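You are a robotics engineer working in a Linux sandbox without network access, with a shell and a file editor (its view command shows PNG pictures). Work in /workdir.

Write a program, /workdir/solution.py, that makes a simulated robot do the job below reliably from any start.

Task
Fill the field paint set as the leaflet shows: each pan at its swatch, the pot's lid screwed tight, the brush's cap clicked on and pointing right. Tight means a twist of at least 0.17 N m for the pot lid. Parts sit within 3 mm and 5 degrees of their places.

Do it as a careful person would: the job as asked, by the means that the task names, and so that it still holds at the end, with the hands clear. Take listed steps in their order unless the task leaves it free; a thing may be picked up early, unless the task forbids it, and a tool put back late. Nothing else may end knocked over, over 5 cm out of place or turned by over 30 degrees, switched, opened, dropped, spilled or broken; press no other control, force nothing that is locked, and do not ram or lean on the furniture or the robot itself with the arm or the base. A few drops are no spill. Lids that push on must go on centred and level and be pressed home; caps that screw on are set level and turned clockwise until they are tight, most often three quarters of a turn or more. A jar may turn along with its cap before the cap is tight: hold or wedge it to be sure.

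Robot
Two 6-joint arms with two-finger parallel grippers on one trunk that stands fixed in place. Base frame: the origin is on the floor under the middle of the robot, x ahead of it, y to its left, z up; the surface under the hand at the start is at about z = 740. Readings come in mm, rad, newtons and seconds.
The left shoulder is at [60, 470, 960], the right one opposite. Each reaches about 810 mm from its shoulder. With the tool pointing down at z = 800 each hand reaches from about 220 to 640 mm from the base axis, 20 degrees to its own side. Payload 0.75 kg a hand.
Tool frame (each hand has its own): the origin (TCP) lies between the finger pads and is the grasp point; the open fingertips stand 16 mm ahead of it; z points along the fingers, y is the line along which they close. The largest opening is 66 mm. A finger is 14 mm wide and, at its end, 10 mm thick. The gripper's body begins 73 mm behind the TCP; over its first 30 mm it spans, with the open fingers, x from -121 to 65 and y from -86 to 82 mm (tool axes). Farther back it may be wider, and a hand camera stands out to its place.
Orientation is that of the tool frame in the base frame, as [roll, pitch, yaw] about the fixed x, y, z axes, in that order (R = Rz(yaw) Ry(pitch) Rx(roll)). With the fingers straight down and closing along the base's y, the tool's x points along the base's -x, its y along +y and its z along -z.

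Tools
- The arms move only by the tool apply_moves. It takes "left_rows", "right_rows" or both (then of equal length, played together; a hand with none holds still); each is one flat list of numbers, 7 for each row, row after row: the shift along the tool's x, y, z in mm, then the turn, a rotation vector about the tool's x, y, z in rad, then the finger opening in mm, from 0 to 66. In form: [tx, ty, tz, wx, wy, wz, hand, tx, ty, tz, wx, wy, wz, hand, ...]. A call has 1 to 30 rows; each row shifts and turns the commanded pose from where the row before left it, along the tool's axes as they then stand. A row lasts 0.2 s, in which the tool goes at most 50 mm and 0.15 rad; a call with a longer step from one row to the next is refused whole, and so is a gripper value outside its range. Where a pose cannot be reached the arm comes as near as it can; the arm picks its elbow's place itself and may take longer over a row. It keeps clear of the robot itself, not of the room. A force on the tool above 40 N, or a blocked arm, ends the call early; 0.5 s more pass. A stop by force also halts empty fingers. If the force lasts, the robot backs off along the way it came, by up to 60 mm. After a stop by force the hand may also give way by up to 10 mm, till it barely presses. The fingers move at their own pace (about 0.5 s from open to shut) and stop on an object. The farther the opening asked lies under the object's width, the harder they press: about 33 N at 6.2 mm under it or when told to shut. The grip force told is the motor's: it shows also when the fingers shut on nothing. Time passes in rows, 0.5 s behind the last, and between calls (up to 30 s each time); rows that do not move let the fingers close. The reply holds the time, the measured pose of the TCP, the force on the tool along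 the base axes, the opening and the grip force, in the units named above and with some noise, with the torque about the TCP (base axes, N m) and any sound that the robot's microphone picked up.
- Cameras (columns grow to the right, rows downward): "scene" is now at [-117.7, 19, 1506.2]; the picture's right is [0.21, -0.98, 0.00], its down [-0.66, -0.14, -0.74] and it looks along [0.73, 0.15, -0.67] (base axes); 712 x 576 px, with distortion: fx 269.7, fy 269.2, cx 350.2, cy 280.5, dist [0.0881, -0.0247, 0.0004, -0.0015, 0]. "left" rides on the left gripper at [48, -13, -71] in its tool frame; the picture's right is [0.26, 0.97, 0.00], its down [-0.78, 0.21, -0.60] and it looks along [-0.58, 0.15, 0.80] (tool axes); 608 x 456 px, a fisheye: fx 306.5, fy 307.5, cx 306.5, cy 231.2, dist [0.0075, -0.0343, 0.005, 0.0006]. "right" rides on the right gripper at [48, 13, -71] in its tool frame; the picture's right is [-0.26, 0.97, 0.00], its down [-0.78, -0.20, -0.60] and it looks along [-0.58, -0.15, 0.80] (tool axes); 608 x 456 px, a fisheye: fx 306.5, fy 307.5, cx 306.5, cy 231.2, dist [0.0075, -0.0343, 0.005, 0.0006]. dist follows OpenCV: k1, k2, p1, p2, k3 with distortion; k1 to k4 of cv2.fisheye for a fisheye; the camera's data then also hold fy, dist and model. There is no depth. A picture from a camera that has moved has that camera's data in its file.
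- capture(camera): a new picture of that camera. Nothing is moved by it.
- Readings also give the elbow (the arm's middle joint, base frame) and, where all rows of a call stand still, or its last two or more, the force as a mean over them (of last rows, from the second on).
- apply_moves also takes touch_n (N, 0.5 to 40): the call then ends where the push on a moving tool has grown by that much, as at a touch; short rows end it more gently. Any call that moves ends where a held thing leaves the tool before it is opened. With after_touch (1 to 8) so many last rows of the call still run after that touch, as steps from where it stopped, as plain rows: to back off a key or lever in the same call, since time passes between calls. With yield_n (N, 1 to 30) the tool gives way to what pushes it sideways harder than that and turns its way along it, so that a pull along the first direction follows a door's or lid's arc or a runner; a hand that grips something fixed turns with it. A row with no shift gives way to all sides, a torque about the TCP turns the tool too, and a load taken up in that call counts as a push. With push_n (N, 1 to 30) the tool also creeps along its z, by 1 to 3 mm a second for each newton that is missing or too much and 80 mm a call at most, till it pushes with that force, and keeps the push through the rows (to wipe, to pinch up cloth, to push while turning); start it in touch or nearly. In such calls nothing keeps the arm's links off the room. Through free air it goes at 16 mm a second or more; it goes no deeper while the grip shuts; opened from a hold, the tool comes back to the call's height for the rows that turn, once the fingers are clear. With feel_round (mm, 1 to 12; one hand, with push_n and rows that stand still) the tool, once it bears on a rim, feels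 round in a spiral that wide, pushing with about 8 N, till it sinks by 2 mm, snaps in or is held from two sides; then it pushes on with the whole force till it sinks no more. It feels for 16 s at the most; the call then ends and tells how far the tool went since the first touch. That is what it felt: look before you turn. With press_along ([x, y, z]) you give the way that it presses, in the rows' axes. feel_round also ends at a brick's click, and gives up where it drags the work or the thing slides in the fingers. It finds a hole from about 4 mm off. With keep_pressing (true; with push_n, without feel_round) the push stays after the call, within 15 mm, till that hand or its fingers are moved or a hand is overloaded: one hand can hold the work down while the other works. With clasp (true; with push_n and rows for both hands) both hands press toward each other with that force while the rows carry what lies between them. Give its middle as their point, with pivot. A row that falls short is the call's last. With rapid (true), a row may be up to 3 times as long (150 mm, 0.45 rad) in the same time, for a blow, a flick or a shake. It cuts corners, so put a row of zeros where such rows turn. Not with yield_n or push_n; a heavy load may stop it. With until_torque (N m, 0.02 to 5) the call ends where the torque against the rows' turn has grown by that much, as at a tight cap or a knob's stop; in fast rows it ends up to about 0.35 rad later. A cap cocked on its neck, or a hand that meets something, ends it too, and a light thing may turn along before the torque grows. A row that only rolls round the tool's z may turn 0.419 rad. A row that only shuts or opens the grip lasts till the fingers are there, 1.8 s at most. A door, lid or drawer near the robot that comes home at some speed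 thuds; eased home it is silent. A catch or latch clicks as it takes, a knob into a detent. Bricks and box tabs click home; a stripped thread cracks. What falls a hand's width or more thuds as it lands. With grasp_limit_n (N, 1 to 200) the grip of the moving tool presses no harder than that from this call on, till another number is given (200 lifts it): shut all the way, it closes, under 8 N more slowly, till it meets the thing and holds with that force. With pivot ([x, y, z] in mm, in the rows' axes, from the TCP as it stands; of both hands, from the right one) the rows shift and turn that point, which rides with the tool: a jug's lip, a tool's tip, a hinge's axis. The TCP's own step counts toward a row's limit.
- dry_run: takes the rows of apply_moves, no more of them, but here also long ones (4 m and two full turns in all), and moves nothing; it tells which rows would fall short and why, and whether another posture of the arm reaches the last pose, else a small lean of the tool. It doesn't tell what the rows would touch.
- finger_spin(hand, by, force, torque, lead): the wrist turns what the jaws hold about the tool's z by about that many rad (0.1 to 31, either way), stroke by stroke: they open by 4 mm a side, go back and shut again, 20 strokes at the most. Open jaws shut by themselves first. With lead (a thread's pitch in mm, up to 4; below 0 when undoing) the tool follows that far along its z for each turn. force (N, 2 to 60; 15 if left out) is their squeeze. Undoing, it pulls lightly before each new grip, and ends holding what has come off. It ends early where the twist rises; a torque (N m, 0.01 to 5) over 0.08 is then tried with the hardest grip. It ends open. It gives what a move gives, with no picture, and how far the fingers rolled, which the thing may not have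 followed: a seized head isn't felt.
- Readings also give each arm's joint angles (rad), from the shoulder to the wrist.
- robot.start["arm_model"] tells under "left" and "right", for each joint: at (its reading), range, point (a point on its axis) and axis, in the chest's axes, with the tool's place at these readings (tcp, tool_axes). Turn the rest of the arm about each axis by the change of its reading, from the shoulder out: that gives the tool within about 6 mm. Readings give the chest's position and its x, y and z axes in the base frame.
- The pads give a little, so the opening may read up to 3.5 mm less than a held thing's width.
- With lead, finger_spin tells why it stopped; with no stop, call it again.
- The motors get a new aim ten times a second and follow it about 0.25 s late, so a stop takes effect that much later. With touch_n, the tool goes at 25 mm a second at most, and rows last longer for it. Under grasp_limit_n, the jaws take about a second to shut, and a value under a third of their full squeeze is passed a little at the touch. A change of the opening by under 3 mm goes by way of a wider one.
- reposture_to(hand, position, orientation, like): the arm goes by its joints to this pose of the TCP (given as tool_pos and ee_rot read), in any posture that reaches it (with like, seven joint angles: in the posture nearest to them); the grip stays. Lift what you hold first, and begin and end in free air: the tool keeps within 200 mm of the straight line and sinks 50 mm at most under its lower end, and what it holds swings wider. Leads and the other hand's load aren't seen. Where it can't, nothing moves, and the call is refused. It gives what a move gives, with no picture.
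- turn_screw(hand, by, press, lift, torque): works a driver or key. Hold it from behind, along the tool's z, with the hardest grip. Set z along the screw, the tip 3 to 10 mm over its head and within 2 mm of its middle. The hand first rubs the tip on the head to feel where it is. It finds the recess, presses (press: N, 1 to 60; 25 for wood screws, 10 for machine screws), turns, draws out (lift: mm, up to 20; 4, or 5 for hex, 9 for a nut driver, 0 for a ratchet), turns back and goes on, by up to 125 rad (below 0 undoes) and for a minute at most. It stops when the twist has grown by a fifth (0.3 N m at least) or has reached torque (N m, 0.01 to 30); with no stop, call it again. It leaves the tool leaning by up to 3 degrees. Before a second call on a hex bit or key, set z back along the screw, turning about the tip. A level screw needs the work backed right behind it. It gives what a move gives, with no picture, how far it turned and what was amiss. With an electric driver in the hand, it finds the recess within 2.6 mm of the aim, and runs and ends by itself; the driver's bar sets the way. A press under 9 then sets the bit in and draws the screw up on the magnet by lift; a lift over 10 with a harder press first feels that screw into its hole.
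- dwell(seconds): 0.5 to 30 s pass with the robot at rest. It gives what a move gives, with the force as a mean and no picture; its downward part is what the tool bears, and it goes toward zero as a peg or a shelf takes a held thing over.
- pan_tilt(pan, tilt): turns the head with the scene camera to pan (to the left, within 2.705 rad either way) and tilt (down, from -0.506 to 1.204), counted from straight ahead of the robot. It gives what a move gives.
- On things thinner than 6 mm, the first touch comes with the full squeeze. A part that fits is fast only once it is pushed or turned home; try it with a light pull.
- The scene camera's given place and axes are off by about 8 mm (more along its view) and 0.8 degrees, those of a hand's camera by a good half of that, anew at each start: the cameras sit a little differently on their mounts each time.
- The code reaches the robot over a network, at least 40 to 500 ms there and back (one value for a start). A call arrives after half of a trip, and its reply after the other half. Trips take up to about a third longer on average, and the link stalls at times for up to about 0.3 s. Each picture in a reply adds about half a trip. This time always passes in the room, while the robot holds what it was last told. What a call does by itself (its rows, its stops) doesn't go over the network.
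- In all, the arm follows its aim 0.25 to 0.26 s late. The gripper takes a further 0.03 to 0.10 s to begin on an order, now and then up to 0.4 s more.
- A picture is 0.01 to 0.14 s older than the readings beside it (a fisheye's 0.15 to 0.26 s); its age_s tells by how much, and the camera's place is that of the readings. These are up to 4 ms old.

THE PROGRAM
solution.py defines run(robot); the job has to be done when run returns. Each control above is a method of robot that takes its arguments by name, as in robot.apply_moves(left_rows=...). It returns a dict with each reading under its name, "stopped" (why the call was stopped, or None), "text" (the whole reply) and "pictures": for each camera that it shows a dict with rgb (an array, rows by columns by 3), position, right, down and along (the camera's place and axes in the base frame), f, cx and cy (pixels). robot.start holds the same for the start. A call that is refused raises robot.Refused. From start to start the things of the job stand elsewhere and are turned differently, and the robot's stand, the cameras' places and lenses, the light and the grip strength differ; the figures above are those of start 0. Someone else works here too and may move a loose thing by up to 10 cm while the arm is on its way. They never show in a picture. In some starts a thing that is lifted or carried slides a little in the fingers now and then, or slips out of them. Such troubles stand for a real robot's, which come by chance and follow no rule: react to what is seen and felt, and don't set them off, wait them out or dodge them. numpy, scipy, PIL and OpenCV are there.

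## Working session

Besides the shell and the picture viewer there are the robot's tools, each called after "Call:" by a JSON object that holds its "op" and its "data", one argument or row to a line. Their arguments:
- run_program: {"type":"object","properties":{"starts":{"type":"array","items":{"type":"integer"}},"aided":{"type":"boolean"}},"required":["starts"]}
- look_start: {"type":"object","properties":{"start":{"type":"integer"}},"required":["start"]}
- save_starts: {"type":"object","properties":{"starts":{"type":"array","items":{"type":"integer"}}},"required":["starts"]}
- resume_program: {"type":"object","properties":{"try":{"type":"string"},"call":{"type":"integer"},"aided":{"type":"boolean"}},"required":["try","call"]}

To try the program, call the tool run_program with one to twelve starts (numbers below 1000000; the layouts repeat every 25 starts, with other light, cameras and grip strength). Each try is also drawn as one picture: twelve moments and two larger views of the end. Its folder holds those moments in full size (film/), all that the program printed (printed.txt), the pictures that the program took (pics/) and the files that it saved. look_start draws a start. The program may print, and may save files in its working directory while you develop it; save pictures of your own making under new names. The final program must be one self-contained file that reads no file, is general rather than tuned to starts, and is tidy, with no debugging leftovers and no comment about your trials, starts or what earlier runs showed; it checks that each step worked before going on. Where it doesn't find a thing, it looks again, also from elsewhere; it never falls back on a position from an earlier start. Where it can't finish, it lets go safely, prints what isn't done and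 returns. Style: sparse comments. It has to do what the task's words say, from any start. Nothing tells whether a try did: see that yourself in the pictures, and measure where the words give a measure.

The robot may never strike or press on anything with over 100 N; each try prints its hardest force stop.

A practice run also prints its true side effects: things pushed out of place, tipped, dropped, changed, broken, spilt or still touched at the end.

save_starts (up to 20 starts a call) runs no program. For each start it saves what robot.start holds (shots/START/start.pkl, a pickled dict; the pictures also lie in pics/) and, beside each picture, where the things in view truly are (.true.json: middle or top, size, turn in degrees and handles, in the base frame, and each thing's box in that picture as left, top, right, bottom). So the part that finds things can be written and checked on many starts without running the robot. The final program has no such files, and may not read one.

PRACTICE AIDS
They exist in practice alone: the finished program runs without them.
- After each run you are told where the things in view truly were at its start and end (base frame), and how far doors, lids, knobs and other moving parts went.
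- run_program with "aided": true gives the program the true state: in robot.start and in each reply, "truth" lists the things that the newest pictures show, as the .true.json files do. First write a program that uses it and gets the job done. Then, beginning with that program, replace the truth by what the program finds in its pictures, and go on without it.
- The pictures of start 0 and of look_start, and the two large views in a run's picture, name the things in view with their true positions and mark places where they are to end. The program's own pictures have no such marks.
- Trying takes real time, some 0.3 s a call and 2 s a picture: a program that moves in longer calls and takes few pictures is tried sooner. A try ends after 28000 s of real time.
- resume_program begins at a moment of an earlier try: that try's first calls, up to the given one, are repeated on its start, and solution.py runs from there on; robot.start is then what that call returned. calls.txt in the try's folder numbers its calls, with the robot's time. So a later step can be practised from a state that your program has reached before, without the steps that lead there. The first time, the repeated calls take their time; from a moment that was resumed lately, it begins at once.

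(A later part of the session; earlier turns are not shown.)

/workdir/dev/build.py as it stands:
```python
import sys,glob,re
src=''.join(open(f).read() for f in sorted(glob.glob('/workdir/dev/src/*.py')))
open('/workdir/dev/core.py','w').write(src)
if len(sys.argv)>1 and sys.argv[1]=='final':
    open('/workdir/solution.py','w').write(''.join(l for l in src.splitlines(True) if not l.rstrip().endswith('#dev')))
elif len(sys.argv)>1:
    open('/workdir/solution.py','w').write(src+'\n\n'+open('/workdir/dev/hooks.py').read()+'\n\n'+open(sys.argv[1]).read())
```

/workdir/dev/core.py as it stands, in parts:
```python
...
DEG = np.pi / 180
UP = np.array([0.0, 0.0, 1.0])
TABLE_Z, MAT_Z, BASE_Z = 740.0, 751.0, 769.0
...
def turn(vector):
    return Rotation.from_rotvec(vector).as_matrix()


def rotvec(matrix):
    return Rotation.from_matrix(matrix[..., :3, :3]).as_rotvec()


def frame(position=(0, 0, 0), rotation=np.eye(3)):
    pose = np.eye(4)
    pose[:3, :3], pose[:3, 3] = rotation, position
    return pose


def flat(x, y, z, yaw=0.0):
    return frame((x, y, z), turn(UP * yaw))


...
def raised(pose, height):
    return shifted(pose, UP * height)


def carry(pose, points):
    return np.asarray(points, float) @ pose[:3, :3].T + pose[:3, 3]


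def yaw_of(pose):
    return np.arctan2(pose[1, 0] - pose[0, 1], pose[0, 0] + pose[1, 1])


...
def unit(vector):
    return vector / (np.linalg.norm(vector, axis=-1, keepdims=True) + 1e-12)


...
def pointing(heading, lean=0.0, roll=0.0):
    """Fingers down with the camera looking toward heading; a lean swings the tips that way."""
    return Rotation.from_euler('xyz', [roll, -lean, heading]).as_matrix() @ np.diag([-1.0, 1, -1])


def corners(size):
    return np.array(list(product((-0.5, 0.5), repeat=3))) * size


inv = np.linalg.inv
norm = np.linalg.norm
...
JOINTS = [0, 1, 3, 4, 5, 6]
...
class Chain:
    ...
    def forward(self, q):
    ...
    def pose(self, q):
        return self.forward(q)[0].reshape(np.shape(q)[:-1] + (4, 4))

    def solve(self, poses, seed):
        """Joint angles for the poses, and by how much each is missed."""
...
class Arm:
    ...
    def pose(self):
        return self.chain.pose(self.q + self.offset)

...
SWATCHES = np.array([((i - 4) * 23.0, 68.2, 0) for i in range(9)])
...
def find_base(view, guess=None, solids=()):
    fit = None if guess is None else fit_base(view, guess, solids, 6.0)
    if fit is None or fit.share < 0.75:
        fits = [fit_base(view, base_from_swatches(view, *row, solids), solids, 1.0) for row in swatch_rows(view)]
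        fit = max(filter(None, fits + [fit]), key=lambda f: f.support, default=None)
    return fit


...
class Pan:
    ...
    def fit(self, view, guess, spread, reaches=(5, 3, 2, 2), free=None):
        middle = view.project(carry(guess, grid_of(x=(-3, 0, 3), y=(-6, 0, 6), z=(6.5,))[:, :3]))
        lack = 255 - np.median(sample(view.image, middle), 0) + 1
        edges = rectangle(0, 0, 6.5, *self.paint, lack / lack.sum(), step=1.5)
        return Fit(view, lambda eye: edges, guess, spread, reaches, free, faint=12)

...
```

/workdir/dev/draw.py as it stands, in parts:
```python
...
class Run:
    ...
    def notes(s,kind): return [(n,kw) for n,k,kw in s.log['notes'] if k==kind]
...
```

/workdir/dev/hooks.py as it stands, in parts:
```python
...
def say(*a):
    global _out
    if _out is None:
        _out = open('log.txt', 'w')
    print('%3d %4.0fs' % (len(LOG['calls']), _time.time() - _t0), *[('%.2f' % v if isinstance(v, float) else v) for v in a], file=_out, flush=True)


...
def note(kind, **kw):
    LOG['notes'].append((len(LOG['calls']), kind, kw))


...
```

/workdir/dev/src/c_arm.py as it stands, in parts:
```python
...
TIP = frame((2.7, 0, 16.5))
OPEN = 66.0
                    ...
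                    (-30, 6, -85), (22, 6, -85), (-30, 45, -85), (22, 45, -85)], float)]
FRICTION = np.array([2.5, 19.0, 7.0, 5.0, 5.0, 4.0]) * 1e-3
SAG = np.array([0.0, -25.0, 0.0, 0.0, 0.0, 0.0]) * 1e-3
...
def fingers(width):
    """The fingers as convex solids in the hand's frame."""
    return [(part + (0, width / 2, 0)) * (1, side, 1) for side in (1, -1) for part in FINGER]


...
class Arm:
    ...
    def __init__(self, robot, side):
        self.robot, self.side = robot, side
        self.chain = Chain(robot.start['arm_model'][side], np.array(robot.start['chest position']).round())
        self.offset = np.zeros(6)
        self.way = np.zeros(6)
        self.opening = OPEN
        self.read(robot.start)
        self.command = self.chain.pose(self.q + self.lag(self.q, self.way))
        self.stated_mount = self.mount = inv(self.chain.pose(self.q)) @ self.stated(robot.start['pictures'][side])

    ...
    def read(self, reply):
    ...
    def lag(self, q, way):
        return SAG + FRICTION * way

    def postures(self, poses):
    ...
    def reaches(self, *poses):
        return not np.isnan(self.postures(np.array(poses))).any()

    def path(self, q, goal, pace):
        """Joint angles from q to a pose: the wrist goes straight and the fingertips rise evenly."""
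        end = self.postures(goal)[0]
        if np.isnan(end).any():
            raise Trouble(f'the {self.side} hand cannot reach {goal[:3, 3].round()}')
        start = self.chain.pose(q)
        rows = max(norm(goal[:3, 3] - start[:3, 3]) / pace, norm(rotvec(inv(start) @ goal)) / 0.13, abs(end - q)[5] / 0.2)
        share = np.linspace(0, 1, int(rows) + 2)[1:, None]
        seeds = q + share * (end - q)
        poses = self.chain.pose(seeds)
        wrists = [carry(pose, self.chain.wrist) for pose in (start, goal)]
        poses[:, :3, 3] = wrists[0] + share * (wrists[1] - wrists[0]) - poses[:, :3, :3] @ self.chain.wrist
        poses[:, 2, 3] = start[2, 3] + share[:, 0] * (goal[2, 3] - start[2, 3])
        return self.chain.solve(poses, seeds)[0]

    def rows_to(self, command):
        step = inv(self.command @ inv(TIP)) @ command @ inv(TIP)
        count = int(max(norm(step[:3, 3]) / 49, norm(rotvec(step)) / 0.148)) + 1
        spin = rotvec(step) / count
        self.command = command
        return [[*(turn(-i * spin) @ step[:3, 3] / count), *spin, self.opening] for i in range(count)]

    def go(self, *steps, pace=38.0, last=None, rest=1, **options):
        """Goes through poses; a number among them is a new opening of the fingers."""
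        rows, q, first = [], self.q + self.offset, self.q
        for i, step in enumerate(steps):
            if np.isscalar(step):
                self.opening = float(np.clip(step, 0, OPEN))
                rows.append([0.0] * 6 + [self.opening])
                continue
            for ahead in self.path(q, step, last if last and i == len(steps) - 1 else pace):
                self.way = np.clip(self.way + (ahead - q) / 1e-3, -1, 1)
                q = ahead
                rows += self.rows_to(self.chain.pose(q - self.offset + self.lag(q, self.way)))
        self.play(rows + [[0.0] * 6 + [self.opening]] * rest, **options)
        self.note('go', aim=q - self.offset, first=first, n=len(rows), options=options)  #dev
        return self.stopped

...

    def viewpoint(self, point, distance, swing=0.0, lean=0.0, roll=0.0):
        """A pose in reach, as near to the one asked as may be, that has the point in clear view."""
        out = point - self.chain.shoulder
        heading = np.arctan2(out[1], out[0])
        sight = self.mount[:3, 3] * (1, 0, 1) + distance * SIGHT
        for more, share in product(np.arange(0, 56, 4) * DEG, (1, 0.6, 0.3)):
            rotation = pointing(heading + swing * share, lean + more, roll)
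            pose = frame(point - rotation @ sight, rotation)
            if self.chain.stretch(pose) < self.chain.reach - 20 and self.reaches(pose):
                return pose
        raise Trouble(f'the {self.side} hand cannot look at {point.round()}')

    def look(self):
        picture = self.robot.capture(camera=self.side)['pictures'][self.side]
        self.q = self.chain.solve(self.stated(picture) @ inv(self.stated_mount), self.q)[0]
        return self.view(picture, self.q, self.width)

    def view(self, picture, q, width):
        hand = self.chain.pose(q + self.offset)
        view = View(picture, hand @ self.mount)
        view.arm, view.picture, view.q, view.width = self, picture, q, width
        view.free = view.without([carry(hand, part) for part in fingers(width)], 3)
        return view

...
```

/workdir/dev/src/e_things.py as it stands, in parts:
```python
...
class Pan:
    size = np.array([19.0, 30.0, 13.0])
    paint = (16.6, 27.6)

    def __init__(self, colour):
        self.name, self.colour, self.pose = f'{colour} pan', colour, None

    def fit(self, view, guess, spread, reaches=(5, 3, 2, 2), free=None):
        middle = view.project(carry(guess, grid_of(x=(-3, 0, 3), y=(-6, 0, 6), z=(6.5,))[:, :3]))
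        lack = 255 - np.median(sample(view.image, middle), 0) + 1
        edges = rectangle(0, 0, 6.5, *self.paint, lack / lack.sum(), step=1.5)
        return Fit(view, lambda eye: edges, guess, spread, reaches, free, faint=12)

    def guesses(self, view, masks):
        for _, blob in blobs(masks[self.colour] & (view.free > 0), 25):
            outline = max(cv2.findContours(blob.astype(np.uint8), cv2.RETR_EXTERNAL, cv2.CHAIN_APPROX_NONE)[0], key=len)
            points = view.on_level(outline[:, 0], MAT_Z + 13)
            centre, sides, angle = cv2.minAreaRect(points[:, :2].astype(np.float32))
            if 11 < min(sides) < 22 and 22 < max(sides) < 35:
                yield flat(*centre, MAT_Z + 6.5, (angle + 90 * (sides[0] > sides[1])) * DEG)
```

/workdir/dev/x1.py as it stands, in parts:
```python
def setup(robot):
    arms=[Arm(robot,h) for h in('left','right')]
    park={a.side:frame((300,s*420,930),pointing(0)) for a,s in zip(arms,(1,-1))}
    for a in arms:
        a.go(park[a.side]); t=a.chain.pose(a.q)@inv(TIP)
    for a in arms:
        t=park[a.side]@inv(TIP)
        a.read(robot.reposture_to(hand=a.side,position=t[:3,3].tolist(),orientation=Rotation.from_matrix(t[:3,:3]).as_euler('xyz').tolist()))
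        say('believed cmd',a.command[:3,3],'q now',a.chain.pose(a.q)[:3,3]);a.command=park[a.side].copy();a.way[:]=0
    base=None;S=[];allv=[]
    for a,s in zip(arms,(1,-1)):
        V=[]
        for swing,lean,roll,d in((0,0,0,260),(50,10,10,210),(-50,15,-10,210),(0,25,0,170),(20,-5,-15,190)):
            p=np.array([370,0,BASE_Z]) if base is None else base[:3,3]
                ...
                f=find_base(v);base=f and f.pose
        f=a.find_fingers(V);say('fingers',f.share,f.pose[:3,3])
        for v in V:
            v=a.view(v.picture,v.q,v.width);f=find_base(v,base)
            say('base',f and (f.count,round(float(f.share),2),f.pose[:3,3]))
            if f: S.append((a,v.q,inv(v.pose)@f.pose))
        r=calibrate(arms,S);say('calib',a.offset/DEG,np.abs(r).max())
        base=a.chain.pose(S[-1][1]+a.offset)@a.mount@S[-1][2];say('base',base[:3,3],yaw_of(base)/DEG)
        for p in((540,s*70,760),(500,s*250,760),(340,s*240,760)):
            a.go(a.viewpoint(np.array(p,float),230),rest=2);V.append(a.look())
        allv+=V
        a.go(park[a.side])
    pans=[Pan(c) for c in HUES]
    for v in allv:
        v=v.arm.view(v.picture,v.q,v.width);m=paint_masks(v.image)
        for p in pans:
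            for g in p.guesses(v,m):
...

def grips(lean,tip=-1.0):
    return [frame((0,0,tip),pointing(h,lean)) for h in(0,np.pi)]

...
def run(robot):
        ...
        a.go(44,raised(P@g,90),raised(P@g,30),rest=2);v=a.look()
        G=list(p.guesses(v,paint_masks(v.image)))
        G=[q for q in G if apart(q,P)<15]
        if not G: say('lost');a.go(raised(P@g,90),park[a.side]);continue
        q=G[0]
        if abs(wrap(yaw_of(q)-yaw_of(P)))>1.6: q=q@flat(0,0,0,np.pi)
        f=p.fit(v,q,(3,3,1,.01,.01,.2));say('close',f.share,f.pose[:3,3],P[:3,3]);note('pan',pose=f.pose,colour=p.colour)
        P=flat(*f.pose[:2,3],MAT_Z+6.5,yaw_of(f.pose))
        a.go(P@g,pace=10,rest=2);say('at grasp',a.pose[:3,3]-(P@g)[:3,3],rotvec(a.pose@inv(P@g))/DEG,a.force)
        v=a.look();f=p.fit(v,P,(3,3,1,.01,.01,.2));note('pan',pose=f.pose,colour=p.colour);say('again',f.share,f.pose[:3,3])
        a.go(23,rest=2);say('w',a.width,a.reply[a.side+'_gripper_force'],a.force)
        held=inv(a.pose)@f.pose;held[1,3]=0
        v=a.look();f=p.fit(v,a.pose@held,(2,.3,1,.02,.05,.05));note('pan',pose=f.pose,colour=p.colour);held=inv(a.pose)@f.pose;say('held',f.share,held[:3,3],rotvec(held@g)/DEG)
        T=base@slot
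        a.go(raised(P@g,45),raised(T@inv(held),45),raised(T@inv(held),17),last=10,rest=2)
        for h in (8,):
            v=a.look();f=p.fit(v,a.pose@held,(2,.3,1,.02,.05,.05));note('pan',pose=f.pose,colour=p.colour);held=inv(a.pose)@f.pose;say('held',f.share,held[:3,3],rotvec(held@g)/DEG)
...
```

Call:
{"op": "run_program", "data": {
  "starts": [2,3,5]
}}

```text
start 2: the program ran to its end; ended at 125 s after 54 calls; force stops 0; side effects: none; picture: runs/011_start2/film.png
truly, at the start (base frame, mm): paint set base middle [391.0, -69.0, 760.0], turned -92.0 degrees; yellow full pan middle [607.0, -36.0, 757.0], turned 123.0 degrees; orange full pan middle [519.0, -125.0, 757.0], turned -83.0 degrees; red full pan middle [585.0, 56.0, 757.0], turned -14.0 degrees; pink full pan middle [518.0, -224.0, 757.0], turned 91.0 degrees; purple full pan middle [521.0, -73.0, 757.0], turned -106.0 degrees; blue full pan middle [610.0, -207.0, 757.0], turned 140.0 degrees; teal full pan middle [524.0, 31.0, 757.0], turned -83.0 degrees; green full pan middle [544.0, -162.0, 757.0], turned 78.0 degrees; brown full pan middle [522.0, -21.0, 757.0], turned -88.0 degrees; mixing plate middle [508.0, 234.0, 754.0], turned 131.0 degrees; grey eraser middle [539.0, -351.0, 758.0], turned 147.0 degrees; water pot middle [290.0, -306.0, 771.0], turned 116.0 degrees; pocket brush middle [384.0, 91.0, 765.0], turned -92.0 degrees; pot lid middle [435.0, -241.0, 757.0], turned 49.0 degrees; brush cap middle [381.0, 156.0, 765.0], turned -92.0 degrees
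truly, at the end (base frame, mm): paint set base middle [391.0, -69.0, 760.0], turned -92.0 degrees; yellow full pan middle [607.0, -36.0, 757.0], turned 123.0 degrees; orange full pan middle [519.0, -125.0, 757.0], turned -83.0 degrees; red full pan middle [585.0, 56.0, 757.0], turned -14.0 degrees; pink full pan middle [518.0, -224.0, 757.0], turned 91.0 degrees; purple full pan middle [521.0, -73.0, 757.0], turned -106.0 degrees; blue full pan middle [610.0, -207.0, 757.0], turned 140.0 degrees; teal full pan middle [524.0, 31.0, 757.0], turned -83.0 degrees; green full pan middle [544.0, -162.0, 757.0], turned 78.0 degrees; brown full pan middle [522.0, -21.0, 757.0], turned -88.0 degrees; mixing plate middle [508.0, 234.0, 754.0], turned 131.0 degrees; grey eraser middle [539.0, -351.0, 758.0], turned 147.0 degrees; water pot middle [290.0, -306.0, 771.0], turned 116.0 degrees; pocket brush middle [384.0, 91.0, 765.0], turned -92.0 degrees; pot lid middle [435.0, -241.0, 757.0], turned 49.0 degrees; brush cap middle [381.0, 156.0, 765.0], turned -92.0 degrees

start 3: the program ran to its end; ended at 114 s after 54 calls; force stops 0; side effects: none; picture: runs/011_start3/film.png
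truly, at the start (base frame, mm): paint set base middle [384.0, -23.0, 760.0], turned -92.0 degrees; yellow full pan middle [579.0, 32.0, 757.0], turned -21.0 degrees; orange full pan middle [508.0, -126.0, 757.0], turned 1.0 degrees; red full pan middle [577.0, 94.0, 757.0], turned 132.0 degrees; pink full pan middle [550.0, -160.0, 757.0], turned -24.0 degrees; purple full pan middle [515.0, -51.0, 757.0], turned -167.0 degrees; blue full pan middle [576.0, -109.0, 757.0], turned -106.0 degrees; teal full pan middle [495.0, 115.0, 757.0], turned 179.0 degrees; green full pan middle [578.0, -57.0, 757.0], turned -88.0 degrees; brown full pan middle [531.0, 12.0, 757.0], turned 119.0 degrees; mixing plate middle [484.0, 262.0, 756.0], turned 34.0 degrees; grey eraser middle [538.0, -306.0, 758.0], turned -22.0 degrees; water pot middle [317.0, -202.0, 771.0], turned -8.0 degrees; pocket brush middle [379.0, 137.0, 765.0], turned -92.0 degrees; pot lid middle [385.0, -192.0, 757.0], turned -2.0 degrees; brush cap middle [375.0, 202.0, 765.0], turned -92.0 degrees
truly, at the end (base frame, mm): paint set base middle [384.0, -23.0, 760.0], turned -92.0 degrees; yellow full pan middle [579.0, 32.0, 757.0], turned -21.0 degrees; orange full pan middle [508.0, -126.0, 757.0], turned 1.0 degrees; red full pan middle [577.0, 94.0, 757.0], turned 132.0 degrees; pink full pan middle [550.0, -160.0, 757.0], turned -24.0 degrees; purple full pan middle [515.0, -51.0, 757.0], turned -167.0 degrees; blue full pan middle [576.0, -109.0, 757.0], turned -106.0 degrees; teal full pan middle [495.0, 115.0, 757.0], turned 179.0 degrees; green full pan middle [578.0, -57.0, 757.0], turned -88.0 degrees; brown full pan middle [531.0, 12.0, 757.0], turned 119.0 degrees; mixing plate middle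 [484.0, 262.0, 756.0], turned 34.0 degrees; grey eraser middle [538.0, -306.0, 758.0], turned -22.0 degrees; water pot middle [317.0, -202.0, 771.0], turned -8.0 degrees; pocket brush middle [379.0, 137.0, 765.0], turned -92.0 degrees; pot lid middle [385.0, -192.0, 757.0], turned -2.0 degrees; brush cap middle [375.0, 202.0, 765.0], turned -92.0 degrees

start 5: the program ran to its end; ended at 111 s after 54 calls; force stops 0; side effects: none; picture: runs/011_start5/film.png
truly, at the start (base frame, mm): paint set base middle [389.0, 57.0, 760.0], turned -91.0 degrees; yellow full pan middle [585.0, 79.0, 757.0], turned -82.0 degrees; orange full pan middle [518.0, 2.0, 757.0], turned -82.0 degrees; red full pan middle [604.0, 160.0, 757.0], turned 54.0 degrees; pink full pan middle [510.0, -98.0, 757.0], turned -174.0 degrees; purple full pan middle [519.0, 54.0, 757.0], turned -105.0 degrees; blue full pan middle [565.0, -94.0, 757.0], turned -133.0 degrees; teal full pan middle [530.0, 166.0, 757.0], turned -174.0 degrees; green full pan middle [567.0, 27.0, 757.0], turned -71.0 degrees; brown full pan middle [530.0, 99.0, 757.0], turned -59.0 degrees; mixing plate middle [471.0, 331.0, 758.0], turned 117.0 degrees; grey eraser middle [394.0, -232.0, 755.0], turned -146.0 degrees; water pot middle [337.0, -185.0, 771.0], turned 163.0 degrees; pocket brush middle [380.0, 216.0, 765.0], turned -91.0 degrees; pot lid middle [439.0, -131.0, 757.0], turned -105.0 degrees; brush cap middle [375.0, 281.0, 765.0], turned -91.0 degrees
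truly, at the end (base frame, mm): paint set base middle [389.0, 57.0, 760.0], turned -91.0 degrees; yellow full pan middle [585.0, 79.0, 757.0], turned -82.0 degrees; orange full pan middle [518.0, 2.0, 757.0], turned -82.0 degrees; red full pan middle [604.0, 160.0, 757.0], turned 54.0 degrees; pink full pan middle [510.0, -98.0, 757.0], turned -174.0 degrees; purple full pan middle [519.0, 54.0, 757.0], turned -105.0 degrees; blue full pan middle [565.0, -94.0, 757.0], turned -133.0 degrees; teal full pan middle [530.0, 166.0, 757.0], turned -174.0 degrees; green full pan middle [567.0, 27.0, 757.0], turned -71.0 degrees; brown full pan middle [530.0, 99.0, 757.0], turned -59.0 degrees; mixing plate middle [471.0, 331.0, 758.0], turned 117.0 degrees; grey eraser middle [394.0, -232.0, 755.0], turned -146.0 degrees; water pot middle [337.0, -185.0, 771.0], turned 163.0 degrees; pocket brush middle [380.0, 216.0, 765.0], turned -91.0 degrees; pot lid middle [439.0, -131.0, 757.0], turned -105.0 degrees; brush cap middle [375.0, 281.0, 765.0], turned -91.0 degrees
```

```bash
cd /workdir; tail -qn2 runs/011*/log.txt
```

```text
 54  114s end
 54  105s end
 54  104s end
```

```bash
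cd /workdir/dev; sed -i 's/paint = (16.6, 27.6)/paint = (17.15, 28.15)/' src/e_things.py; cat > t4.py <<'E'
from draw import *
D=[]
for s in (2,3,5):
  r=Run(f'011_start{s}')
  for n,kw in r.notes('go'):
    if kw['n']!=-1: continue
    a=r.arms[kw['side']];qc=a.chain.solve(kw['command'],kw['aim'])[0]
    rep=r.log['calls'][n-1][2];qr=np.array(rep[kw['side']+'_joint angles'])[JOINTS]
    q=kw['q'];p,J=a.chain.forward(q);p=p[0];J=J[0]
    pt=-p[:3,2]*130;M=-(J[2]+np.cross(J[3:].T,pt)[:,2])
    pw=-p[:3,2]*216;Mw=-(J[2]+np.cross(J[3:].T,pw)[:,2])
    D.append((s,kw['side']=='left',kw['way'],(qc-qr)*1e3,M,q,(q-qr)*1e3,(qr-kw['first'])*1e3))
W,L,M,Q,dq,mv=[np.array([d[i] for d in D]) for i in(2,3,4,5,6,7)]
print('pose-vs-joint q',dq.std(0),dq.mean(0))
grp=np.array([d[0]*2+d[1] for d in D]);ok=Q[:,2]>0.5
for j in range(6):
    m=np.abs(M[:,j])/500
    X=np.c_[np.ones(len(W)),W[:,j]] if j in(0,5) else np.c_[np.ones(len(W)),W[:,j],M[:,j]/500,W[:,j]*m]
    c=np.linalg.lstsq(X[ok],L[ok,j],rcond=None)[0];res=L[:,j]-X@c
    print(j,c,'rms',res[ok].std().round(2),res[~ok].std().round(2),'per run centre',np.array([res[ok&(grp==g)].mean() for g in np.unique(grp)]).round(1),'band',np.array([(res*W[:,j])[ok&(grp==g)].mean() for g in np.unique(grp)]).round(1))
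for d in D[:36]: print(d[1],d[2].astype(int),d[3].round().astype(int),d[7].round().astype(int),d[4][1:5].round(),(d[5][2]/DEG).round())
E
python3 t4.py
```

```text
pose-vs-joint q [0.62 0.99 1.81 1.06 1.48 1.2 ] [-0.12  0.01 -0.08 -0.14  0.24  0.07]
0 [-0.04  2.21] rms 1.61 nan per run centre [-1.  -0.9  1.3  0.6 -0.2  0.2] band [ 1.   0.4 -0.5  0.2 -0.6 -0.5]
1 [  2.4   10.02 -29.1   10.41] rms 3.67 nan per run centre [ 0.2  0.3  1.5 -1.9 -0.1  0. ] band [ 0.2 -2.   1.6 -0.5  0.2  0.5]
2 [-6.6   6.54  3.72 -1.02] rms 6.55 nan per run centre [ 0.8 -1.6 -2.6  4.  -1.4  0.8] band [ 1.8 -0.3  1.8 -0.5 -1.3 -1.5]
3 [ -0.32   2.52 131.44 125.33] rms 3.12 nan per run centre [-0.1  1.2  0.9 -1.2 -0.3 -0.6] band [-0.1 -0.8 -0.7  0.9 -0.2  0.8]
4 [ -1.03   4.13 -18.52   6.49] rms 4.82 nan per run centre [-1.5  1.2  2.4 -1.9  1.3 -1.5] band [-0.2 -0.  -0.3 -0.9  0.7  0.7]
5 [0.24 3.35] rms 3.33 nan per run centre [-0.4 -1.5 -0.4  1.3  0.9  0.1] band [ 1.2  0.7 -0.8 -0.8 -0.2  0. ]
True [-1 -1 -1 -1 -1 -1] [ -3 -34 -12  -3  -1  -1] [-17 -26 -30 -30 -31 -34] [387. 249.   0.   4.] 110.0
True [1 1 1 1 1 1] [ 1 -2 -1 -1  8  5] [17 21 27 34 25 28] [378. 234.  -2.  -2.] 111.0
True [-1  1  1 -1 -1  1] [-3 -6  3  4 -3 -4] [-15  19  21 -39 -25  34] [374. 226.   0.  -4.] 112.0
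True [ 1 -1  1 -1 -1  1] [  3 -42   0  -4  -4   3] [ 16 -15  20 -30 -22  24] [475. 265.   1.  -2.] 85.0
True [-1  1 -1  1  1 -1] [ -3  -1 -21   0  10  -1] [-13  13 -18  32  19 -28] [477. 265.  -1.  -3.] 84.0
True [ 1  1  1  1 -1  1] [ 3 -7  4  2 -8  3] [ 15  22  14  23 -16  30] [475. 258.  -3.  -5.] 85.0
True [-1  1  1  1 -1 -1] [-4 -9 -3  2 -1 -4] [-14  15  31  32 -29 -22] [557. 286.  -1.  -4.] 53.0
True [ 1 -1 -1 -1  1  1] [  2 -50  -5  -2  -4  -1] [ 14 -12 -36 -31  39  29] [560. 290.   2.  -3.] 51.0
True [-1  1  1  1 -1 -1] [ -2 -11  -3   2  -2  -4] [-16  13  39  32 -39 -30] [557. 286.  -1.  -4.] 53.0
True [-1 -1 -1 -1  1  1] [ -4 -48 -11   0   5   5] [-14 -19 -28 -28  20  28] [585. 298.   2.  -2.] 32.0
True [ 1  1  1  1 -1 -1] [  4 -17   4   0  -5  -5] [ 12  21  28  35 -26 -23] [585. 295.  -0.  -4.] 34.0
True [-1  1 -1  1 -1 -1] [ -6 -11  -9   6  -8  -9] [-11   7 -22  19 -24 -22] [589. 299.  -2.  -0.] 33.0
True [ 1 -1  1 -1  1  1] [  1 -51   0  -2   3   5] [ 16 -22  31 -27  22  25] [573. 310.   2.  23.] 59.0
True [-1  1 -1  1 -1 -1] [ -5 -13  -6   3  -9  -2] [-13  16 -35  30 -21 -26] [580. 315.  -0.  26.] 57.0
True [ 1  1  1 -1  1 -1] [ 0 -9 -3  1  3 -9] [ 16  11  35 -31  24 -18] [572. 305.   2.  20.] 59.0
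True [-1  1 -1 -1  1  1] [ -4  -7 -20  -6   5   5] [-17  16 -25 -19  27   7] [605. 332.   1.  49.] 57.0
True [ 1 -1  1  1 -1 -1] [  0 -52  -5  10  -4  -7] [ 16  -8  26  21 -27 -24] [603. 331.   0.  50.] 59.0
True [ 1  1 -1 -1 -1 -1] [  0 -11 -11   5  -8  -9] [ 16  14 -33 -31 -23 -21] [609. 336.   2.  52.] 57.0
False [-1  1  1  1  1  1] [-5  0  2  6  0  1] [-13   9  27  19  29  26] [369. 222.   0.  -8.] 112.0
False [ 1 -1 -1 -1 -1 -1] [  1 -36 -10  -1  -9  -8] [ 14 -18 -26 -27 -28 -25] [379. 236.   2.  -2.] 111.0
False [-1  1 -1 -1  1  1] [-3 -4 -8 -3  0  8] [-17  20 -26 -21  26  16] [384. 236.   3.  -4.] 109.0
False [-1  1 -1  1  1  1] [ -5  -3 -16   3   5   0] [-13  13 -21  23  24  34] [482. 266.  -4.  -4.] 82.0
False [ 1 -1  1 -1 -1 -1] [  3 -46   2  -2  -4  -5] [ 12 -11  22 -30 -27 -28] [479. 266.  -2.  -2.] 84.0
False [ 1  1 -1  1  1 -1] [  0  -2 -16   3   3  -8] [ 17   9 -22  29  28 -22] [481. 266.  -4.  -4.] 82.0
False [-1 -1 -1 -1  1  1] [ -6 -50 -10   0  -1   3] [-11 -11 -24 -31  30  28] [561. 293.   1.  -2.] 50.0
False [ 1  1  1  1 -1 -1] [  2  -9   4   5 -10  -5] [ 12  11  27  29 -27 -25] [560. 290.  -1.  -3.] 51.0
False [-1  1  1 -1  1 -1] [-4 -6  0 -6  3 -4] [-14   9  34 -24  20 -28] [552. 282.   1.  -9.] 53.0
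False [ 1  1 -1  1  1  1] [  1  -6 -17   2   9   9] [ 16   8 -16  24  18  20] [585. 295.  -3.  -5.] 33.0
False [-1 -1  1 -1 -1 -1] [ -5 -54   5  -2  -9  -3] [-13  -5  18 -31 -19 -22] [584. 295.   0.  -4.] 34.0
False [-1  1  1 -1 -1  1] [ -4 -18  23  -4 -15   2] [-15  16   8 -22 -20  29] [585. 294.   2.  -5.] 34.0
False [-1  1 -1 -1  1  1] [ -4 -12  -3  -6  -6   7] [-14   1 -27 -29  32  26] [582. 315.   2.  25.] 55.0
False [ 1 -1  1  1 -1 -1] [  2 -53   0   3   0  -7] [ 14 -13  37  26 -40 -18] [580. 314.  -0.  26.] 57.0
False [-1  1 -1  1 -1  1] [ -4  -9 -11   0  -3   5] [-15   8 -29  29 -21  22] [586. 319.  -2.  29.] 56.0
False [ 1  1 -1  1  1  1] [  3  -9 -11  -7   0   4] [ 15  12 -15  36  18  31] [606. 332.  -2.  49.] 57.0
False [-1 -1  1 -1 -1 -1] [ -3 -59   5  -3  -9  -3] [-14  -4  25 -36 -28 -30] [604. 331.   0.  49.] 58.0
False [ 1  1  1 -1  1 -1] [ 3 -9 -3 -4  0  1] [ 14   3  35 -25  24 -29] [596. 322.   1.  45.] 60.0
numpy/_core/_methods.py:222: RuntimeWarning: Degrees of freedom <= 0 for slice
  ret = _var(a, axis=axis, dtype=dtype, out=out, ddof=ddof,
numpy/_core/_methods.py:180: RuntimeWarning: invalid value encountered in divide
  arrmean = um.true_divide(arrmean, div, out=arrmean,
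numpy/_core/_methods.py:214: RuntimeWarning: invalid value encountered in scalar divide
  ret = ret.dtype.type(ret / rcount)
```

```bash
cd /workdir/dev; cat > t4.py <<'E'
from draw import *
import warnings;warnings.simplefilter('ignore')
def lag(a,q,way):
    p,J=a.chain.forward(q);M=-(J[0,2]+np.cross(J[0,3:].T,-p[0,:3,2]*130)[:,2])/500
    return (np.array([0,2.4-29.1*M[1],-4.5,0,-1.3,0])+np.array([2.2,10+10.4*M[1],6,2.5,4,3.3])*way)*1e-3,J[0]
for kind in(0,1):
  E=[];Rs=[]
  for s in (2,3,5):
    r=Run(f'011_start{s}')
    for n,kw in r.notes('go'):
      if (kw['n']!=-1)!=kind or n<5 or kw['n']>0 and a.chain.pose(kw['q'])[2,3]>900: continue
      a=r.arms[kw['side']];qc=a.chain.solve(kw['command'],kw['aim'])[0];l,J=lag(a,kw['q'],kw['way']);res=qc-kw['q']-l
      e=-J@res;o=unit((a.chain.pose(kw['q'])[:3,3]-a.chain.shoulder)*(1,1,0));E.append([e[:3]@o,e[:3]@np.cross(UP,o),e[2]]);Rs.append(res*1e3)
      if kind: print(kw['way'].round(1),(res*1e3).round(),np.round(E[-1],1))
  print(len(E),np.mean(E,0),np.std(E,0));print(np.corrcoef(np.array(Rs).T)[[1,2,4]][:,[1,2,4]])
E
python3 t4.py; cat fric2.py | head -40
```

```text
108 [-0.1  -0.07 -0.01] [0.95 0.65 1.13]
[[ 1.   -0.84  0.59]
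 [-0.84  1.   -0.73]
 [ 0.59 -0.73  1.  ]]
[ 1.  1.  1.  1. -1.  1.] [-2. -6. -4. -1. -2. -5.] [-2.6 -1.  -3.1]
[-1.  1.  1.  1. -1. -1.] [ 1.  1. -7. -1.  4. -2.] [-1.2  0.1 -1.1]
[ 1.  1.  1. -1. -1. -1.] [ 0. -0.  2.  1.  0.  2.] [0.6 0.3 0.3]
[ 1.  1.  1. -1. -1.  1.] [ 1. -5. -1. -1. -5.  4.] [-2.2  0.1 -3.4]
[ 1.  1.  1. -1. -1.  1.] [  1. -10.   5.  -1.  -4.   2.] [-1.   0.2 -5. ]
[-1.  1.  1.  1. -1.  1.] [ -3.   5.  -8.   8.   3. -16.] [-1.  -1.5  0.4]
[ 1.  1.  1.  1. -1. -1.] [-1. -4.  2. -2. -1. -2.] [ 0.2  0.6 -1. ]
[ 1.  1.  1.  1. -1.  1.] [-0.  1.  1. -1. -0.  5.] [0.4 0.3 0.6]
[-1.  1.  1. -1. -1. -1.] [ 1.  1.  3. -3. -0.  1.] [1.  0.3 1.6]
[ 1.  1.  1.  1. -1. -1.] [-0. -3.  4. -1. -3. -0.] [-0.   0.3 -0.7]
[ 1.  1.  1.  1. -1. -1.] [  0. -16.   8.  -2.  -4.   3.] [-0.8  0.4 -7.4]
[ 1.  1.  1. -1. -1. -1.] [  1.  -2.  11.  -3. -11.   5.] [ 0.8 -0.5  1.8]
[ 1.  1.  1.  1. -1.  1.] [-1.  1. -0. -2.  2. -5.] [ 0.4 -0.6  0.4]
[ 1.  1.  1. -1. -1. -1.] [ 1.  1. -3. -1.  1.  3.] [-0.9  0.1 -0.5]
[ 1.  1.  1.  1. -1. -1.] [-0. -6. 12. -1. -9.  4.] [ 0.5 -0.3 -0. ]
[ 1.  1.  1.  1. -1.  1.] [ -0.   1. -12.  -3.   6.   1.] [-1.3 -0.9 -3. ]
[-1.  1.  1. -1. -1. -1.] [ -0. -11.   4.   2.  -5.   2.] [-1.4  0.4 -5.9]
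[ 1.  1.  1.  1. -1.  1.] [ 0.  5.  2. -4. -6. -0.] [ 0.1 -0.2  3.3]
[ 1.  1.  1. -1. -1. -1.] [-2.  2. -2.  5.  4. -1.] [0.1 0.  0.1]
[-1.  1.  1. -1. -1.  1.] [ 1. -0. -1.  4. -3. -2.] [-1.1 -1.4 -0.4]
[ 1.  1.  1.  1. -1. -1.] [ -1.   4. -12.   1.   3.  -0.] [-2.   0.3 -0.9]
[ 1.  1.  1. -1. -1. -1.] [ -3.   9. -15.   3.  11.  -1.] [0.1 1.  0.7]
[ 1.  1.  1. -1. -1. -1.] [-2. -9.  1.  5.  1.  3.] [-0.8  0.4 -5.1]
[ 1.  1.  1. -1. -1.  1.] [ 1.  3. -5.  7. -3. -6.] [-1.4 -1.3 -0.1]
[ 1.  1.  1.  1. -1.  1.] [ 1. -1. -2. -3. -1.  0.] [-1.2 -0.1 -0.9]
[ 1.  1.  1. -1. -1. -1.] [-1. -1. -1.  2. -3.  1.] [-0.9  0.1 -0.8]
[ 1.  1.  1.  1. -1. -1.] [  0.   8. -13.  -1.  10.   3.] [-0.6 -0.1  0.4]
[ 1.  1.  1. -1. -1.  1.] [-3. -4. 10.  1. -7. -5.] [ 0.4 -1.4  0.5]
[-1.  1.  1.  1. -1. -1.] [  1. -13.  -3.  -3.   1.  -2.] [-2.6  0.  -8.9]
[ 1.  1.  1. -1. -1.  1.] [-2.  2.  1.  6. -3. -4.] [-0.  -0.7  1.1]
[ 1.   1.   1.   0.6 -1.   1. ] [ 2. -2. -0. -2. -1. -1.] [-0.7 -0.3 -1. ]
[ 1.  1.  1.  1. -1. -1.] [ 1. -2.  3. -4. -2.  4.] [0.5 0.5 0. ]
[-1.  1.  1.  1. -1. -1.] [-0.  3. -4.  2.  5.  3.] [ 0.2 -0.5  0.2]
[ 1.  1.  1. -1. -1.  1.] [  2.   6. -10.   1.   9.   4.] [ 0.3 -1.5  0.2]
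[-1.  1.  1. -1. -1.  1.] [ 3. -6. -5. -1.  2.  2.] [-2.1 -1.5 -5.7]
[ 1.  1.  1.  1. -1.  1.] [-2.  1. -0.  2.  3. -1.] [0.4 0.8 0.6]
36 [-0.55 -0.21 -1.19] [0.97 0.69 2.69]
[[ 1.   -0.6   0.54]
 [-0.6   1.   -0.87]
 [ 0.54 -0.87  1.  ]]
import sys,pickle; sys.path.insert(0,'/workdir/dev')
from kin import *
np.set_printoptions(precision=1,suppress=True,linewidth=170)
am,log=pickle.load(open(f'runs/{sys.argv[1]}/log.pkl','rb'))
def qfine(K,r,h):
    qr=np.array(r[h+'_joint angles'])[J6];p1,R1,J=K.fk(qr)
    e=np.r_[r[h+'_tool_pos']-p1,rvec(Rot.from_euler('xyz',r[h+'_ee_rot']).as_matrix()@R1.T)]
    W=1/np.array([.12,.12,.12,.001,.001,.001]);A=np.vstack([J*W[:,None],np.eye(6)/0.0005])
    return qr+np.linalg.lstsq(A,np.r_[e*W,np.zeros(6)],rcond=None)[0],J
if __name__=='__main__':
  for h in('left','right'):
    K=Kin(am[h]);G={}
    for i,(tag,q0,seq,r) in enumerate(log):
        if tag=='C':
            if h=='left': print(q0,r[h+'_tool_pos'],r[h+'_mean force'],r['right_tool_pos'][2],r['right_mean force'][2])
            continue
        q,J=qfine(K,r,h);e=(q-q0[h])*1000-seq[h+'e'];G.setdefault((i//36,tag),[]).append(np.r_[e,J[:3]@e/1000])
    for k,v in G.items():
        v=np.array(v)
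        if k[1]!='B': print(h,k,'same cmd sd',v[1:5].std(0),end=' ');v=v[5:]
        else: print(h,k,end=' ')
        print('mean',v.mean(0),'sd',v.std(0))
```

```bash
cd /workdir/dev; python3 - <<'E'
p='src/c_arm.py';s=open(p).read()
a=s.index('FRICTION =');b=s.index('SIGHT =')
s=s[:a]+s[b:]
s=s.replace('''        return SAG + FRICTION * way
''','''        """How far each joint's command leads the joint while it moves the given way."""
        pose, jacobian = (value[0] for value in self.chain.forward(q))
        load = -(jacobian[2, 1] - 130 * np.cross(jacobian[3:, 1], pose[:3, 2])[2]) / 500
        sag = np.array([0, 2.4 - 29.1 * load, -4.5, 0, -1.3, 0])
        return (sag + np.array([2.2, 10 + 10.4 * load, 6, 2.5, 4, 3.3]) * way) * 1e-3
''')
s=s.replace('''        self.command = self.chain.pose(self.q + self.lag(self.q, self.way))
''','''        self.command, self.doubt = self.chain.pose(self.q + self.lag(self.q, self.way)), 1.0
''')
s=s.replace('''        rows = max(norm(goal[:3, 3] - start[:3, 3]) / pace, norm(rotvec(inv(start) @ goal)) / 0.13, abs(end - q)[5] / 0.2)
        share = np.linspace(0, 1, int(rows) + 2)[1:, None]
''','''        rows = max(norm(goal[:3, 3] - start[:3, 3]) / pace, norm(rotvec(inv(start) @ goal)) / 0.14, abs(end - q)[5] / 0.16)
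        ramp = min(3, int(2 * rows))
        speeds = np.r_[np.linspace(0, 1, ramp // 2 + 2)[1:-1], np.ones(max(1, int(rows))), np.linspace(1, 0, ramp + 2)[1:-1] ** 1.5]
        share = (np.cumsum(speeds) / speeds.sum())[:, None]
''')
a=s.index('    def go(self');b=s.index('    def viewpoint')
s=s[:a]+'''    def go(self, *steps, pace=36.0, last=None, rest=1, touching=False, **options):
        """Goes through poses; a number among them is a new opening of the fingers."""
        rows, q = [], self.q + self.offset
        first, start = self.q, self.pose  #dev
        for i, step in enumerate(steps):
            if np.isscalar(step):
                self.opening = float(np.clip(step, 0, OPEN))
                rows.append([0.0] * 6 + [self.opening])
                continue
            for ahead in self.path(q, step, last if last and i == len(steps) - 1 else pace):
                self.way = np.clip(self.way + (ahead - q) / 1e-3, -1, 1)
                q = ahead
                rows += self.rows_to(self.chain.pose(q - self.offset + self.lag(q, self.way)))
        self.play(rows + [[0.0] * 6 + [self.opening]] * rest, **options)
        self.note('go', aim=q - self.offset, first=first, n=len(rows), options=options, touching=touching)  #dev
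        if not (touching or self.stopped or np.isscalar(steps[-1])):
            self.learn_miss(self.chain.pose(q - self.offset))
        return self.stopped

    def learn_miss(self, aim):
        """Takes part of a free move's miss as an error in the believed command."""
        pose = self.chain.pose(self.q)
        self.command = frame(self.command[:3, 3] + self.doubt * (pose[:3, 3] - aim[:3, 3]),
                             turn(self.doubt * rotvec(pose @ inv(aim))) @ self.command[:3, :3])
        self.doubt = max(0.35, self.doubt / 1.7)

    def play(self, rows, **options):
        for i in range(0, len(rows), 30):
            self.read(self.robot.apply_moves(**{f'{self.side}_rows': np.ravel(rows[i:i + 30]).tolist()}, **options))
            if self.stopped:
                self.command, self.way, self.doubt = self.chain.pose(self.q), np.zeros(6), 1.0
                break

'''+s[b:]
a=s.index('    def look(self');b=s.index('    def view(self')
s=s[:a]+'''    def look(self):
        for _ in range(3):
            picture = self.robot.capture(camera=self.side)['pictures'][self.side]
            if norm((self.chain.pose(self.q) @ self.stated_mount)[:3, 3] - picture['position']) < 1.8:
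                break
            self.read(self.robot.dwell(seconds=0.5))
        return self.view(picture, self.q, self.width)

'''+s[b:]
s=s.replace("view.arm, view.picture, view.q, view.width = self, picture, q, width","view.arm, view.picture, view.q, view.width, view.hand = self, picture, q, width, hand")
open(p,'w').write(s)
E
cat > x3.py <<'E'
exec(open('/workdir/dev/x1.py').read().split('def grips')[0].replace("""    for a in arms:
        t=park[a.side]@inv(TIP)
        a.read""","""    for a in []:
        t=park[a.side]@inv(TIP)
        a.read""").replace("for p in((540,s*70,760),(500,s*250,760),(340,s*240,760)):","for p in((520,s*70,760),):"))
def grips(lean,tip=-1.0):
    return [frame((s*3.5*np.tan(lean),0,tip+5*np.sin(lean)),pointing(h,lean)) for h,s in((0,1),(np.pi,-1))]
def cornered(sx,sy,al,be,inset,z):
    R=turn((-sy*be,sx*al,0));c=np.array([sx*9.5,sy*15,-6.5])
    return frame(np.array([sx*(9.9-inset[0]),sy*(15.4-inset[1]),z])-R@c,R)
@logged
def run(robot):
    arms,park,base,pans=setup(robot)
    plans=[]
    for p in pans:
        if p.pose is None: continue
        P=flat(*p.pose[:2,3],MAT_Z+6.5,yaw_of(p.pose))
        for lean in (0,10,20,30):
            for a in arms:
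                for g in grips(lean*DEG):
                    if a.reaches(P@g,raised(P@g,40)): plans.append((lean,a,g,p,P))
    lean,a,g,p,P=min(plans,key=lambda t:t[0]);say(p.name,a.side,lean)
    sgn=1 if a.side=='left' else -1
    def measure(tag,guess,spread,S=None,corner=None):
        nonlocal base
        v=a.look();f=p.fit(v,guess,spread,free=v.lit);note('pan',pose=f.pose,colour=p.colour)
        b=find_base(v,base,[carry(inv(base)@f.pose,corners(p.size))]) if S is not None else None
        old=base
        if b: base=b.pose
        if S is not None:
            e=inv(base@S)@f.pose
            say('  ',tag,round(float(f.share),2),b and round(float(b.share),2),'rel',e[:3,3],rotvec(e)/DEG,'corner gap',None if corner is None else (np.array([9.9,15.4,0])-carry(e,corner)*np.r_[np.sign(corner[:2]),-1]),'base moved',(inv(old@S)@base@S)[:3,3],'F',a.force)
        return f
    a.go(42,raised(P@g,90),raised(P@g,30));f=measure('',P,(3,3,1,.01,.01,.2));P=flat(*f.pose[:2,3],MAT_Z+6.5,yaw_of(f.pose))
    rng=np.random.default_rng(0)
    for trial in range(9):
        a.go(raised(P@g,3),pace=10);e1=a.pose[2,3]-(P@g)[2,3]
        if e1>1: a.go(P@g,pace=4)
        say('at grasp',e1,a.pose[:3,3]-(P@g)[:3,3])
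        a.go(23,rest=1);held=inv(a.pose)@P;held[1,3]=0
        i=(0,1,2,1,0,2,1,3,2)[trial];i=i if sgn>0 else 8-i
        al,be=((8,5),(8,5),(11,7),(6,4))[trial%4];al*=DEG;be*=DEG
        S=flat(SWATCHES[i,0],34,0);sx=-sgn;sy=(1,-1)[trial%2]
        if (inv(base@S)@a.pose)[0,0]*sgn>0 and trial==0 or trial==0 and not a.reaches(base@S@cornered(sx,sy,al,be,(2,2),0)@inv(held)):
            if a.reaches(base@S@flat(0,0,0,np.pi)@cornered(-sx,-sy,al,be,(2,2),0)@inv(held)): held=held@flat(0,0,0,np.pi);g=flat(0,0,0,np.pi)@g
        def H(inset,z): return base@S@cornered(sx,sy,al,be,inset,z)@inv(held)
        if not a.reaches(H((2,2),0),H((2,2),30)):
            sx=-sx
            S=flat(SWATCHES[0 if sgn>0 else 8,0],34,0);sx=-sgn
        c=np.array([sx*9.5,sy*15,-6.5]);say('trial',trial,i,al/DEG,be/DEG,sx,sy,'w',a.width)
        a.go(raised(a.pose,40 if trial==0 else 22),*([H((2,2),30)] if trial==0 else []),H((2,2.5),9),last=12)
        f=measure('hover',a.pose@held,(2,1,1.5,.02,.05,.05),S,c);held=inv(a.pose)@f.pose
        a.go(H((2,2.5),-2.5),pace=4,touching=True)
        measure('touch',a.pose@held,(1,1,1,.02,.05,.05),S,c)
        a.go(H((-1.2,-1.2),-4.5),pace=1.5,touching=True)
        f=measure('slide',a.pose@held,(1,1,1,.02,.05,.05),S,c)
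        a.go(38,raised(a.pose,22),pace=12)
        f=measure('FINAL',f.pose,(2,2,3,.1,.1,.1),S)
        P=flat(*f.pose[:3,3],yaw_of(f.pose))
    a.go(raised(a.pose,60),park[a.side])
E
python3 build.py x3.py
```

```text
(no output)
```

Call:
{"op": "run_program", "data": {
  "starts": [9,20]
}}

```text
start 9: the program ran to its end; ended at 216 s after 138 calls; force stops 0; side effects: none; picture: runs/012_start9/film.png
truly, at the start (base frame, mm): paint set base middle [340.0, -71.0, 760.0], turned -89.0 degrees; yellow full pan middle [535.0, -41.0, 757.0], turned -80.0 degrees; orange full pan middle [471.0, -108.0, 757.0], turned 92.0 degrees; red full pan middle [534.0, 11.0, 757.0], turned -103.0 degrees; pink full pan middle [472.0, -173.0, 757.0], turned -85.0 degrees; purple full pan middle [470.0, -69.0, 757.0], turned -103.0 degrees; blue full pan middle [512.0, -216.0, 757.0], turned -172.0 degrees; teal full pan middle [468.0, 35.0, 757.0], turned -80.0 degrees; green full pan middle [536.0, -93.0, 757.0], turned -85.0 degrees; brown full pan middle [469.0, -17.0, 757.0], turned -85.0 degrees; mixing plate middle [559.0, 171.0, 758.0], turned -38.0 degrees; grey eraser middle [479.0, -311.0, 758.0], turned 14.0 degrees; water pot middle [345.0, -275.0, 771.0], turned 45.0 degrees; pocket brush middle [325.0, 88.0, 765.0], turned -89.0 degrees; pot lid middle [409.0, -270.0, 757.0], turned -89.0 degrees; brush cap middle [318.0, 153.0, 765.0], turned -89.0 degrees
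truly, at the end (base frame, mm): paint set base middle [359.0, -92.0, 760.0], turned -87.0 degrees; yellow full pan middle [535.0, -41.0, 757.0], turned -80.0 degrees; orange full pan middle [396.0, -160.0, 770.0], turned -87.0 degrees; red full pan middle [534.0, 11.0, 757.0], turned -103.0 degrees; pink full pan middle [473.0, -173.0, 757.0], turned -85.0 degrees; purple full pan middle [470.0, -69.0, 757.0], turned -103.0 degrees; blue full pan middle [512.0, -216.0, 757.0], turned -172.0 degrees; teal full pan middle [468.0, 35.0, 757.0], turned -80.0 degrees; green full pan middle [536.0, -93.0, 757.0], turned -85.0 degrees; brown full pan middle [469.0, -17.0, 757.0], turned -85.0 degrees; mixing plate middle [559.0, 171.0, 758.0], turned -38.0 degrees; grey eraser middle [479.0, -311.0, 758.0], turned 14.0 degrees; water pot middle [346.0, -275.0, 771.0], turned 45.0 degrees; pocket brush middle [325.0, 88.0, 765.0], turned -89.0 degrees; pot lid middle [409.0, -270.0, 757.0], turned -89.0 degrees; brush cap middle [318.0, 153.0, 765.0], turned -89.0 degrees

start 20: the program ran to its end; ended at 65 s after 28 calls; force stops 0; side effects: none; picture: runs/012_start20/film.png
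truly, at the start (base frame, mm): paint set base middle [342.0, 22.0, 760.0], turned -89.0 degrees; yellow full pan middle [536.0, 50.0, 757.0], turned -80.0 degrees; orange full pan middle [461.0, -42.0, 757.0], turned -155.0 degrees; red full pan middle [536.0, 102.0, 757.0], turned -103.0 degrees; pink full pan middle [522.0, -120.0, 757.0], turned 63.0 degrees; purple full pan middle [454.0, 20.0, 757.0], turned 23.0 degrees; blue full pan middle [538.0, -54.0, 757.0], turned -103.0 degrees; teal full pan middle [471.0, 127.0, 757.0], turned -80.0 degrees; green full pan middle [537.0, -2.0, 757.0], turned -85.0 degrees; brown full pan middle [471.0, 75.0, 757.0], turned -85.0 degrees; mixing plate middle [417.0, 289.0, 758.0], turned 143.0 degrees; grey eraser middle [419.0, -265.0, 755.0], turned -26.0 degrees; water pot middle [323.0, -146.0, 771.0], turned 14.0 degrees; pocket brush middle [328.0, 181.0, 765.0], turned -89.0 degrees; pot lid middle [413.0, -141.0, 757.0], turned -83.0 degrees; brush cap middle [321.0, 246.0, 765.0], turned -89.0 degrees
truly, at the end (base frame, mm): paint set base middle [342.0, 22.0, 760.0], turned -89.0 degrees; yellow full pan middle [536.0, 50.0, 757.0], turned -80.0 degrees; orange full pan middle [461.0, -42.0, 757.0], turned -155.0 degrees; red full pan middle [536.0, 102.0, 757.0], turned -103.0 degrees; pink full pan middle [522.0, -120.0, 757.0], turned 63.0 degrees; purple full pan middle [454.0, 20.0, 757.0], turned 23.0 degrees; blue full pan middle [538.0, -54.0, 757.0], turned -103.0 degrees; teal full pan middle [471.0, 127.0, 757.0], turned -80.0 degrees; green full pan middle [537.0, -2.0, 757.0], turned -85.0 degrees; brown full pan middle [471.0, 75.0, 757.0], turned -85.0 degrees; mixing plate middle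 [417.0, 289.0, 758.0], turned 143.0 degrees; grey eraser middle [419.0, -265.0, 755.0], turned -26.0 degrees; water pot middle [323.0, -146.0, 771.0], turned 14.0 degrees; pocket brush middle [328.0, 181.0, 765.0], turned -89.0 degrees; pot lid middle [413.0, -141.0, 757.0], turned -83.0 degrees; brush cap middle [321.0, 246.0, 765.0], turned -89.0 degrees
^^
  File "solution.py", line 755, in run
    a.go(42,raised(P@g,90),raised(P@g,30));f=measure('',P,(3,3,1,.01,.01,.2));P=flat(*f.pose[:2,3],MAT_Z+6.5,yaw_of(f.pose))
    ~~~~^^^^^^^^^^^^^^^^^^^^^^^^^^^^^^^^^^
  File "solution.py", line 414, in go
    for ahead in self.path(q, step, last if last and i == len(steps) - 1 else pace):
                 ~~~~~~~~~^^^^^^^^^^^^^^^^^^^^^^^^^^^^^^^^^^^^^^^^^^^^^^^^^^^^^^^^^
  File "solution.py", line 385, in path
    raise Trouble(f'the {self.side} hand cannot reach {goal[:3, 3].round()}')
<run_path>.Trouble: the right hand cannot reach [464. -43. 846.]
```

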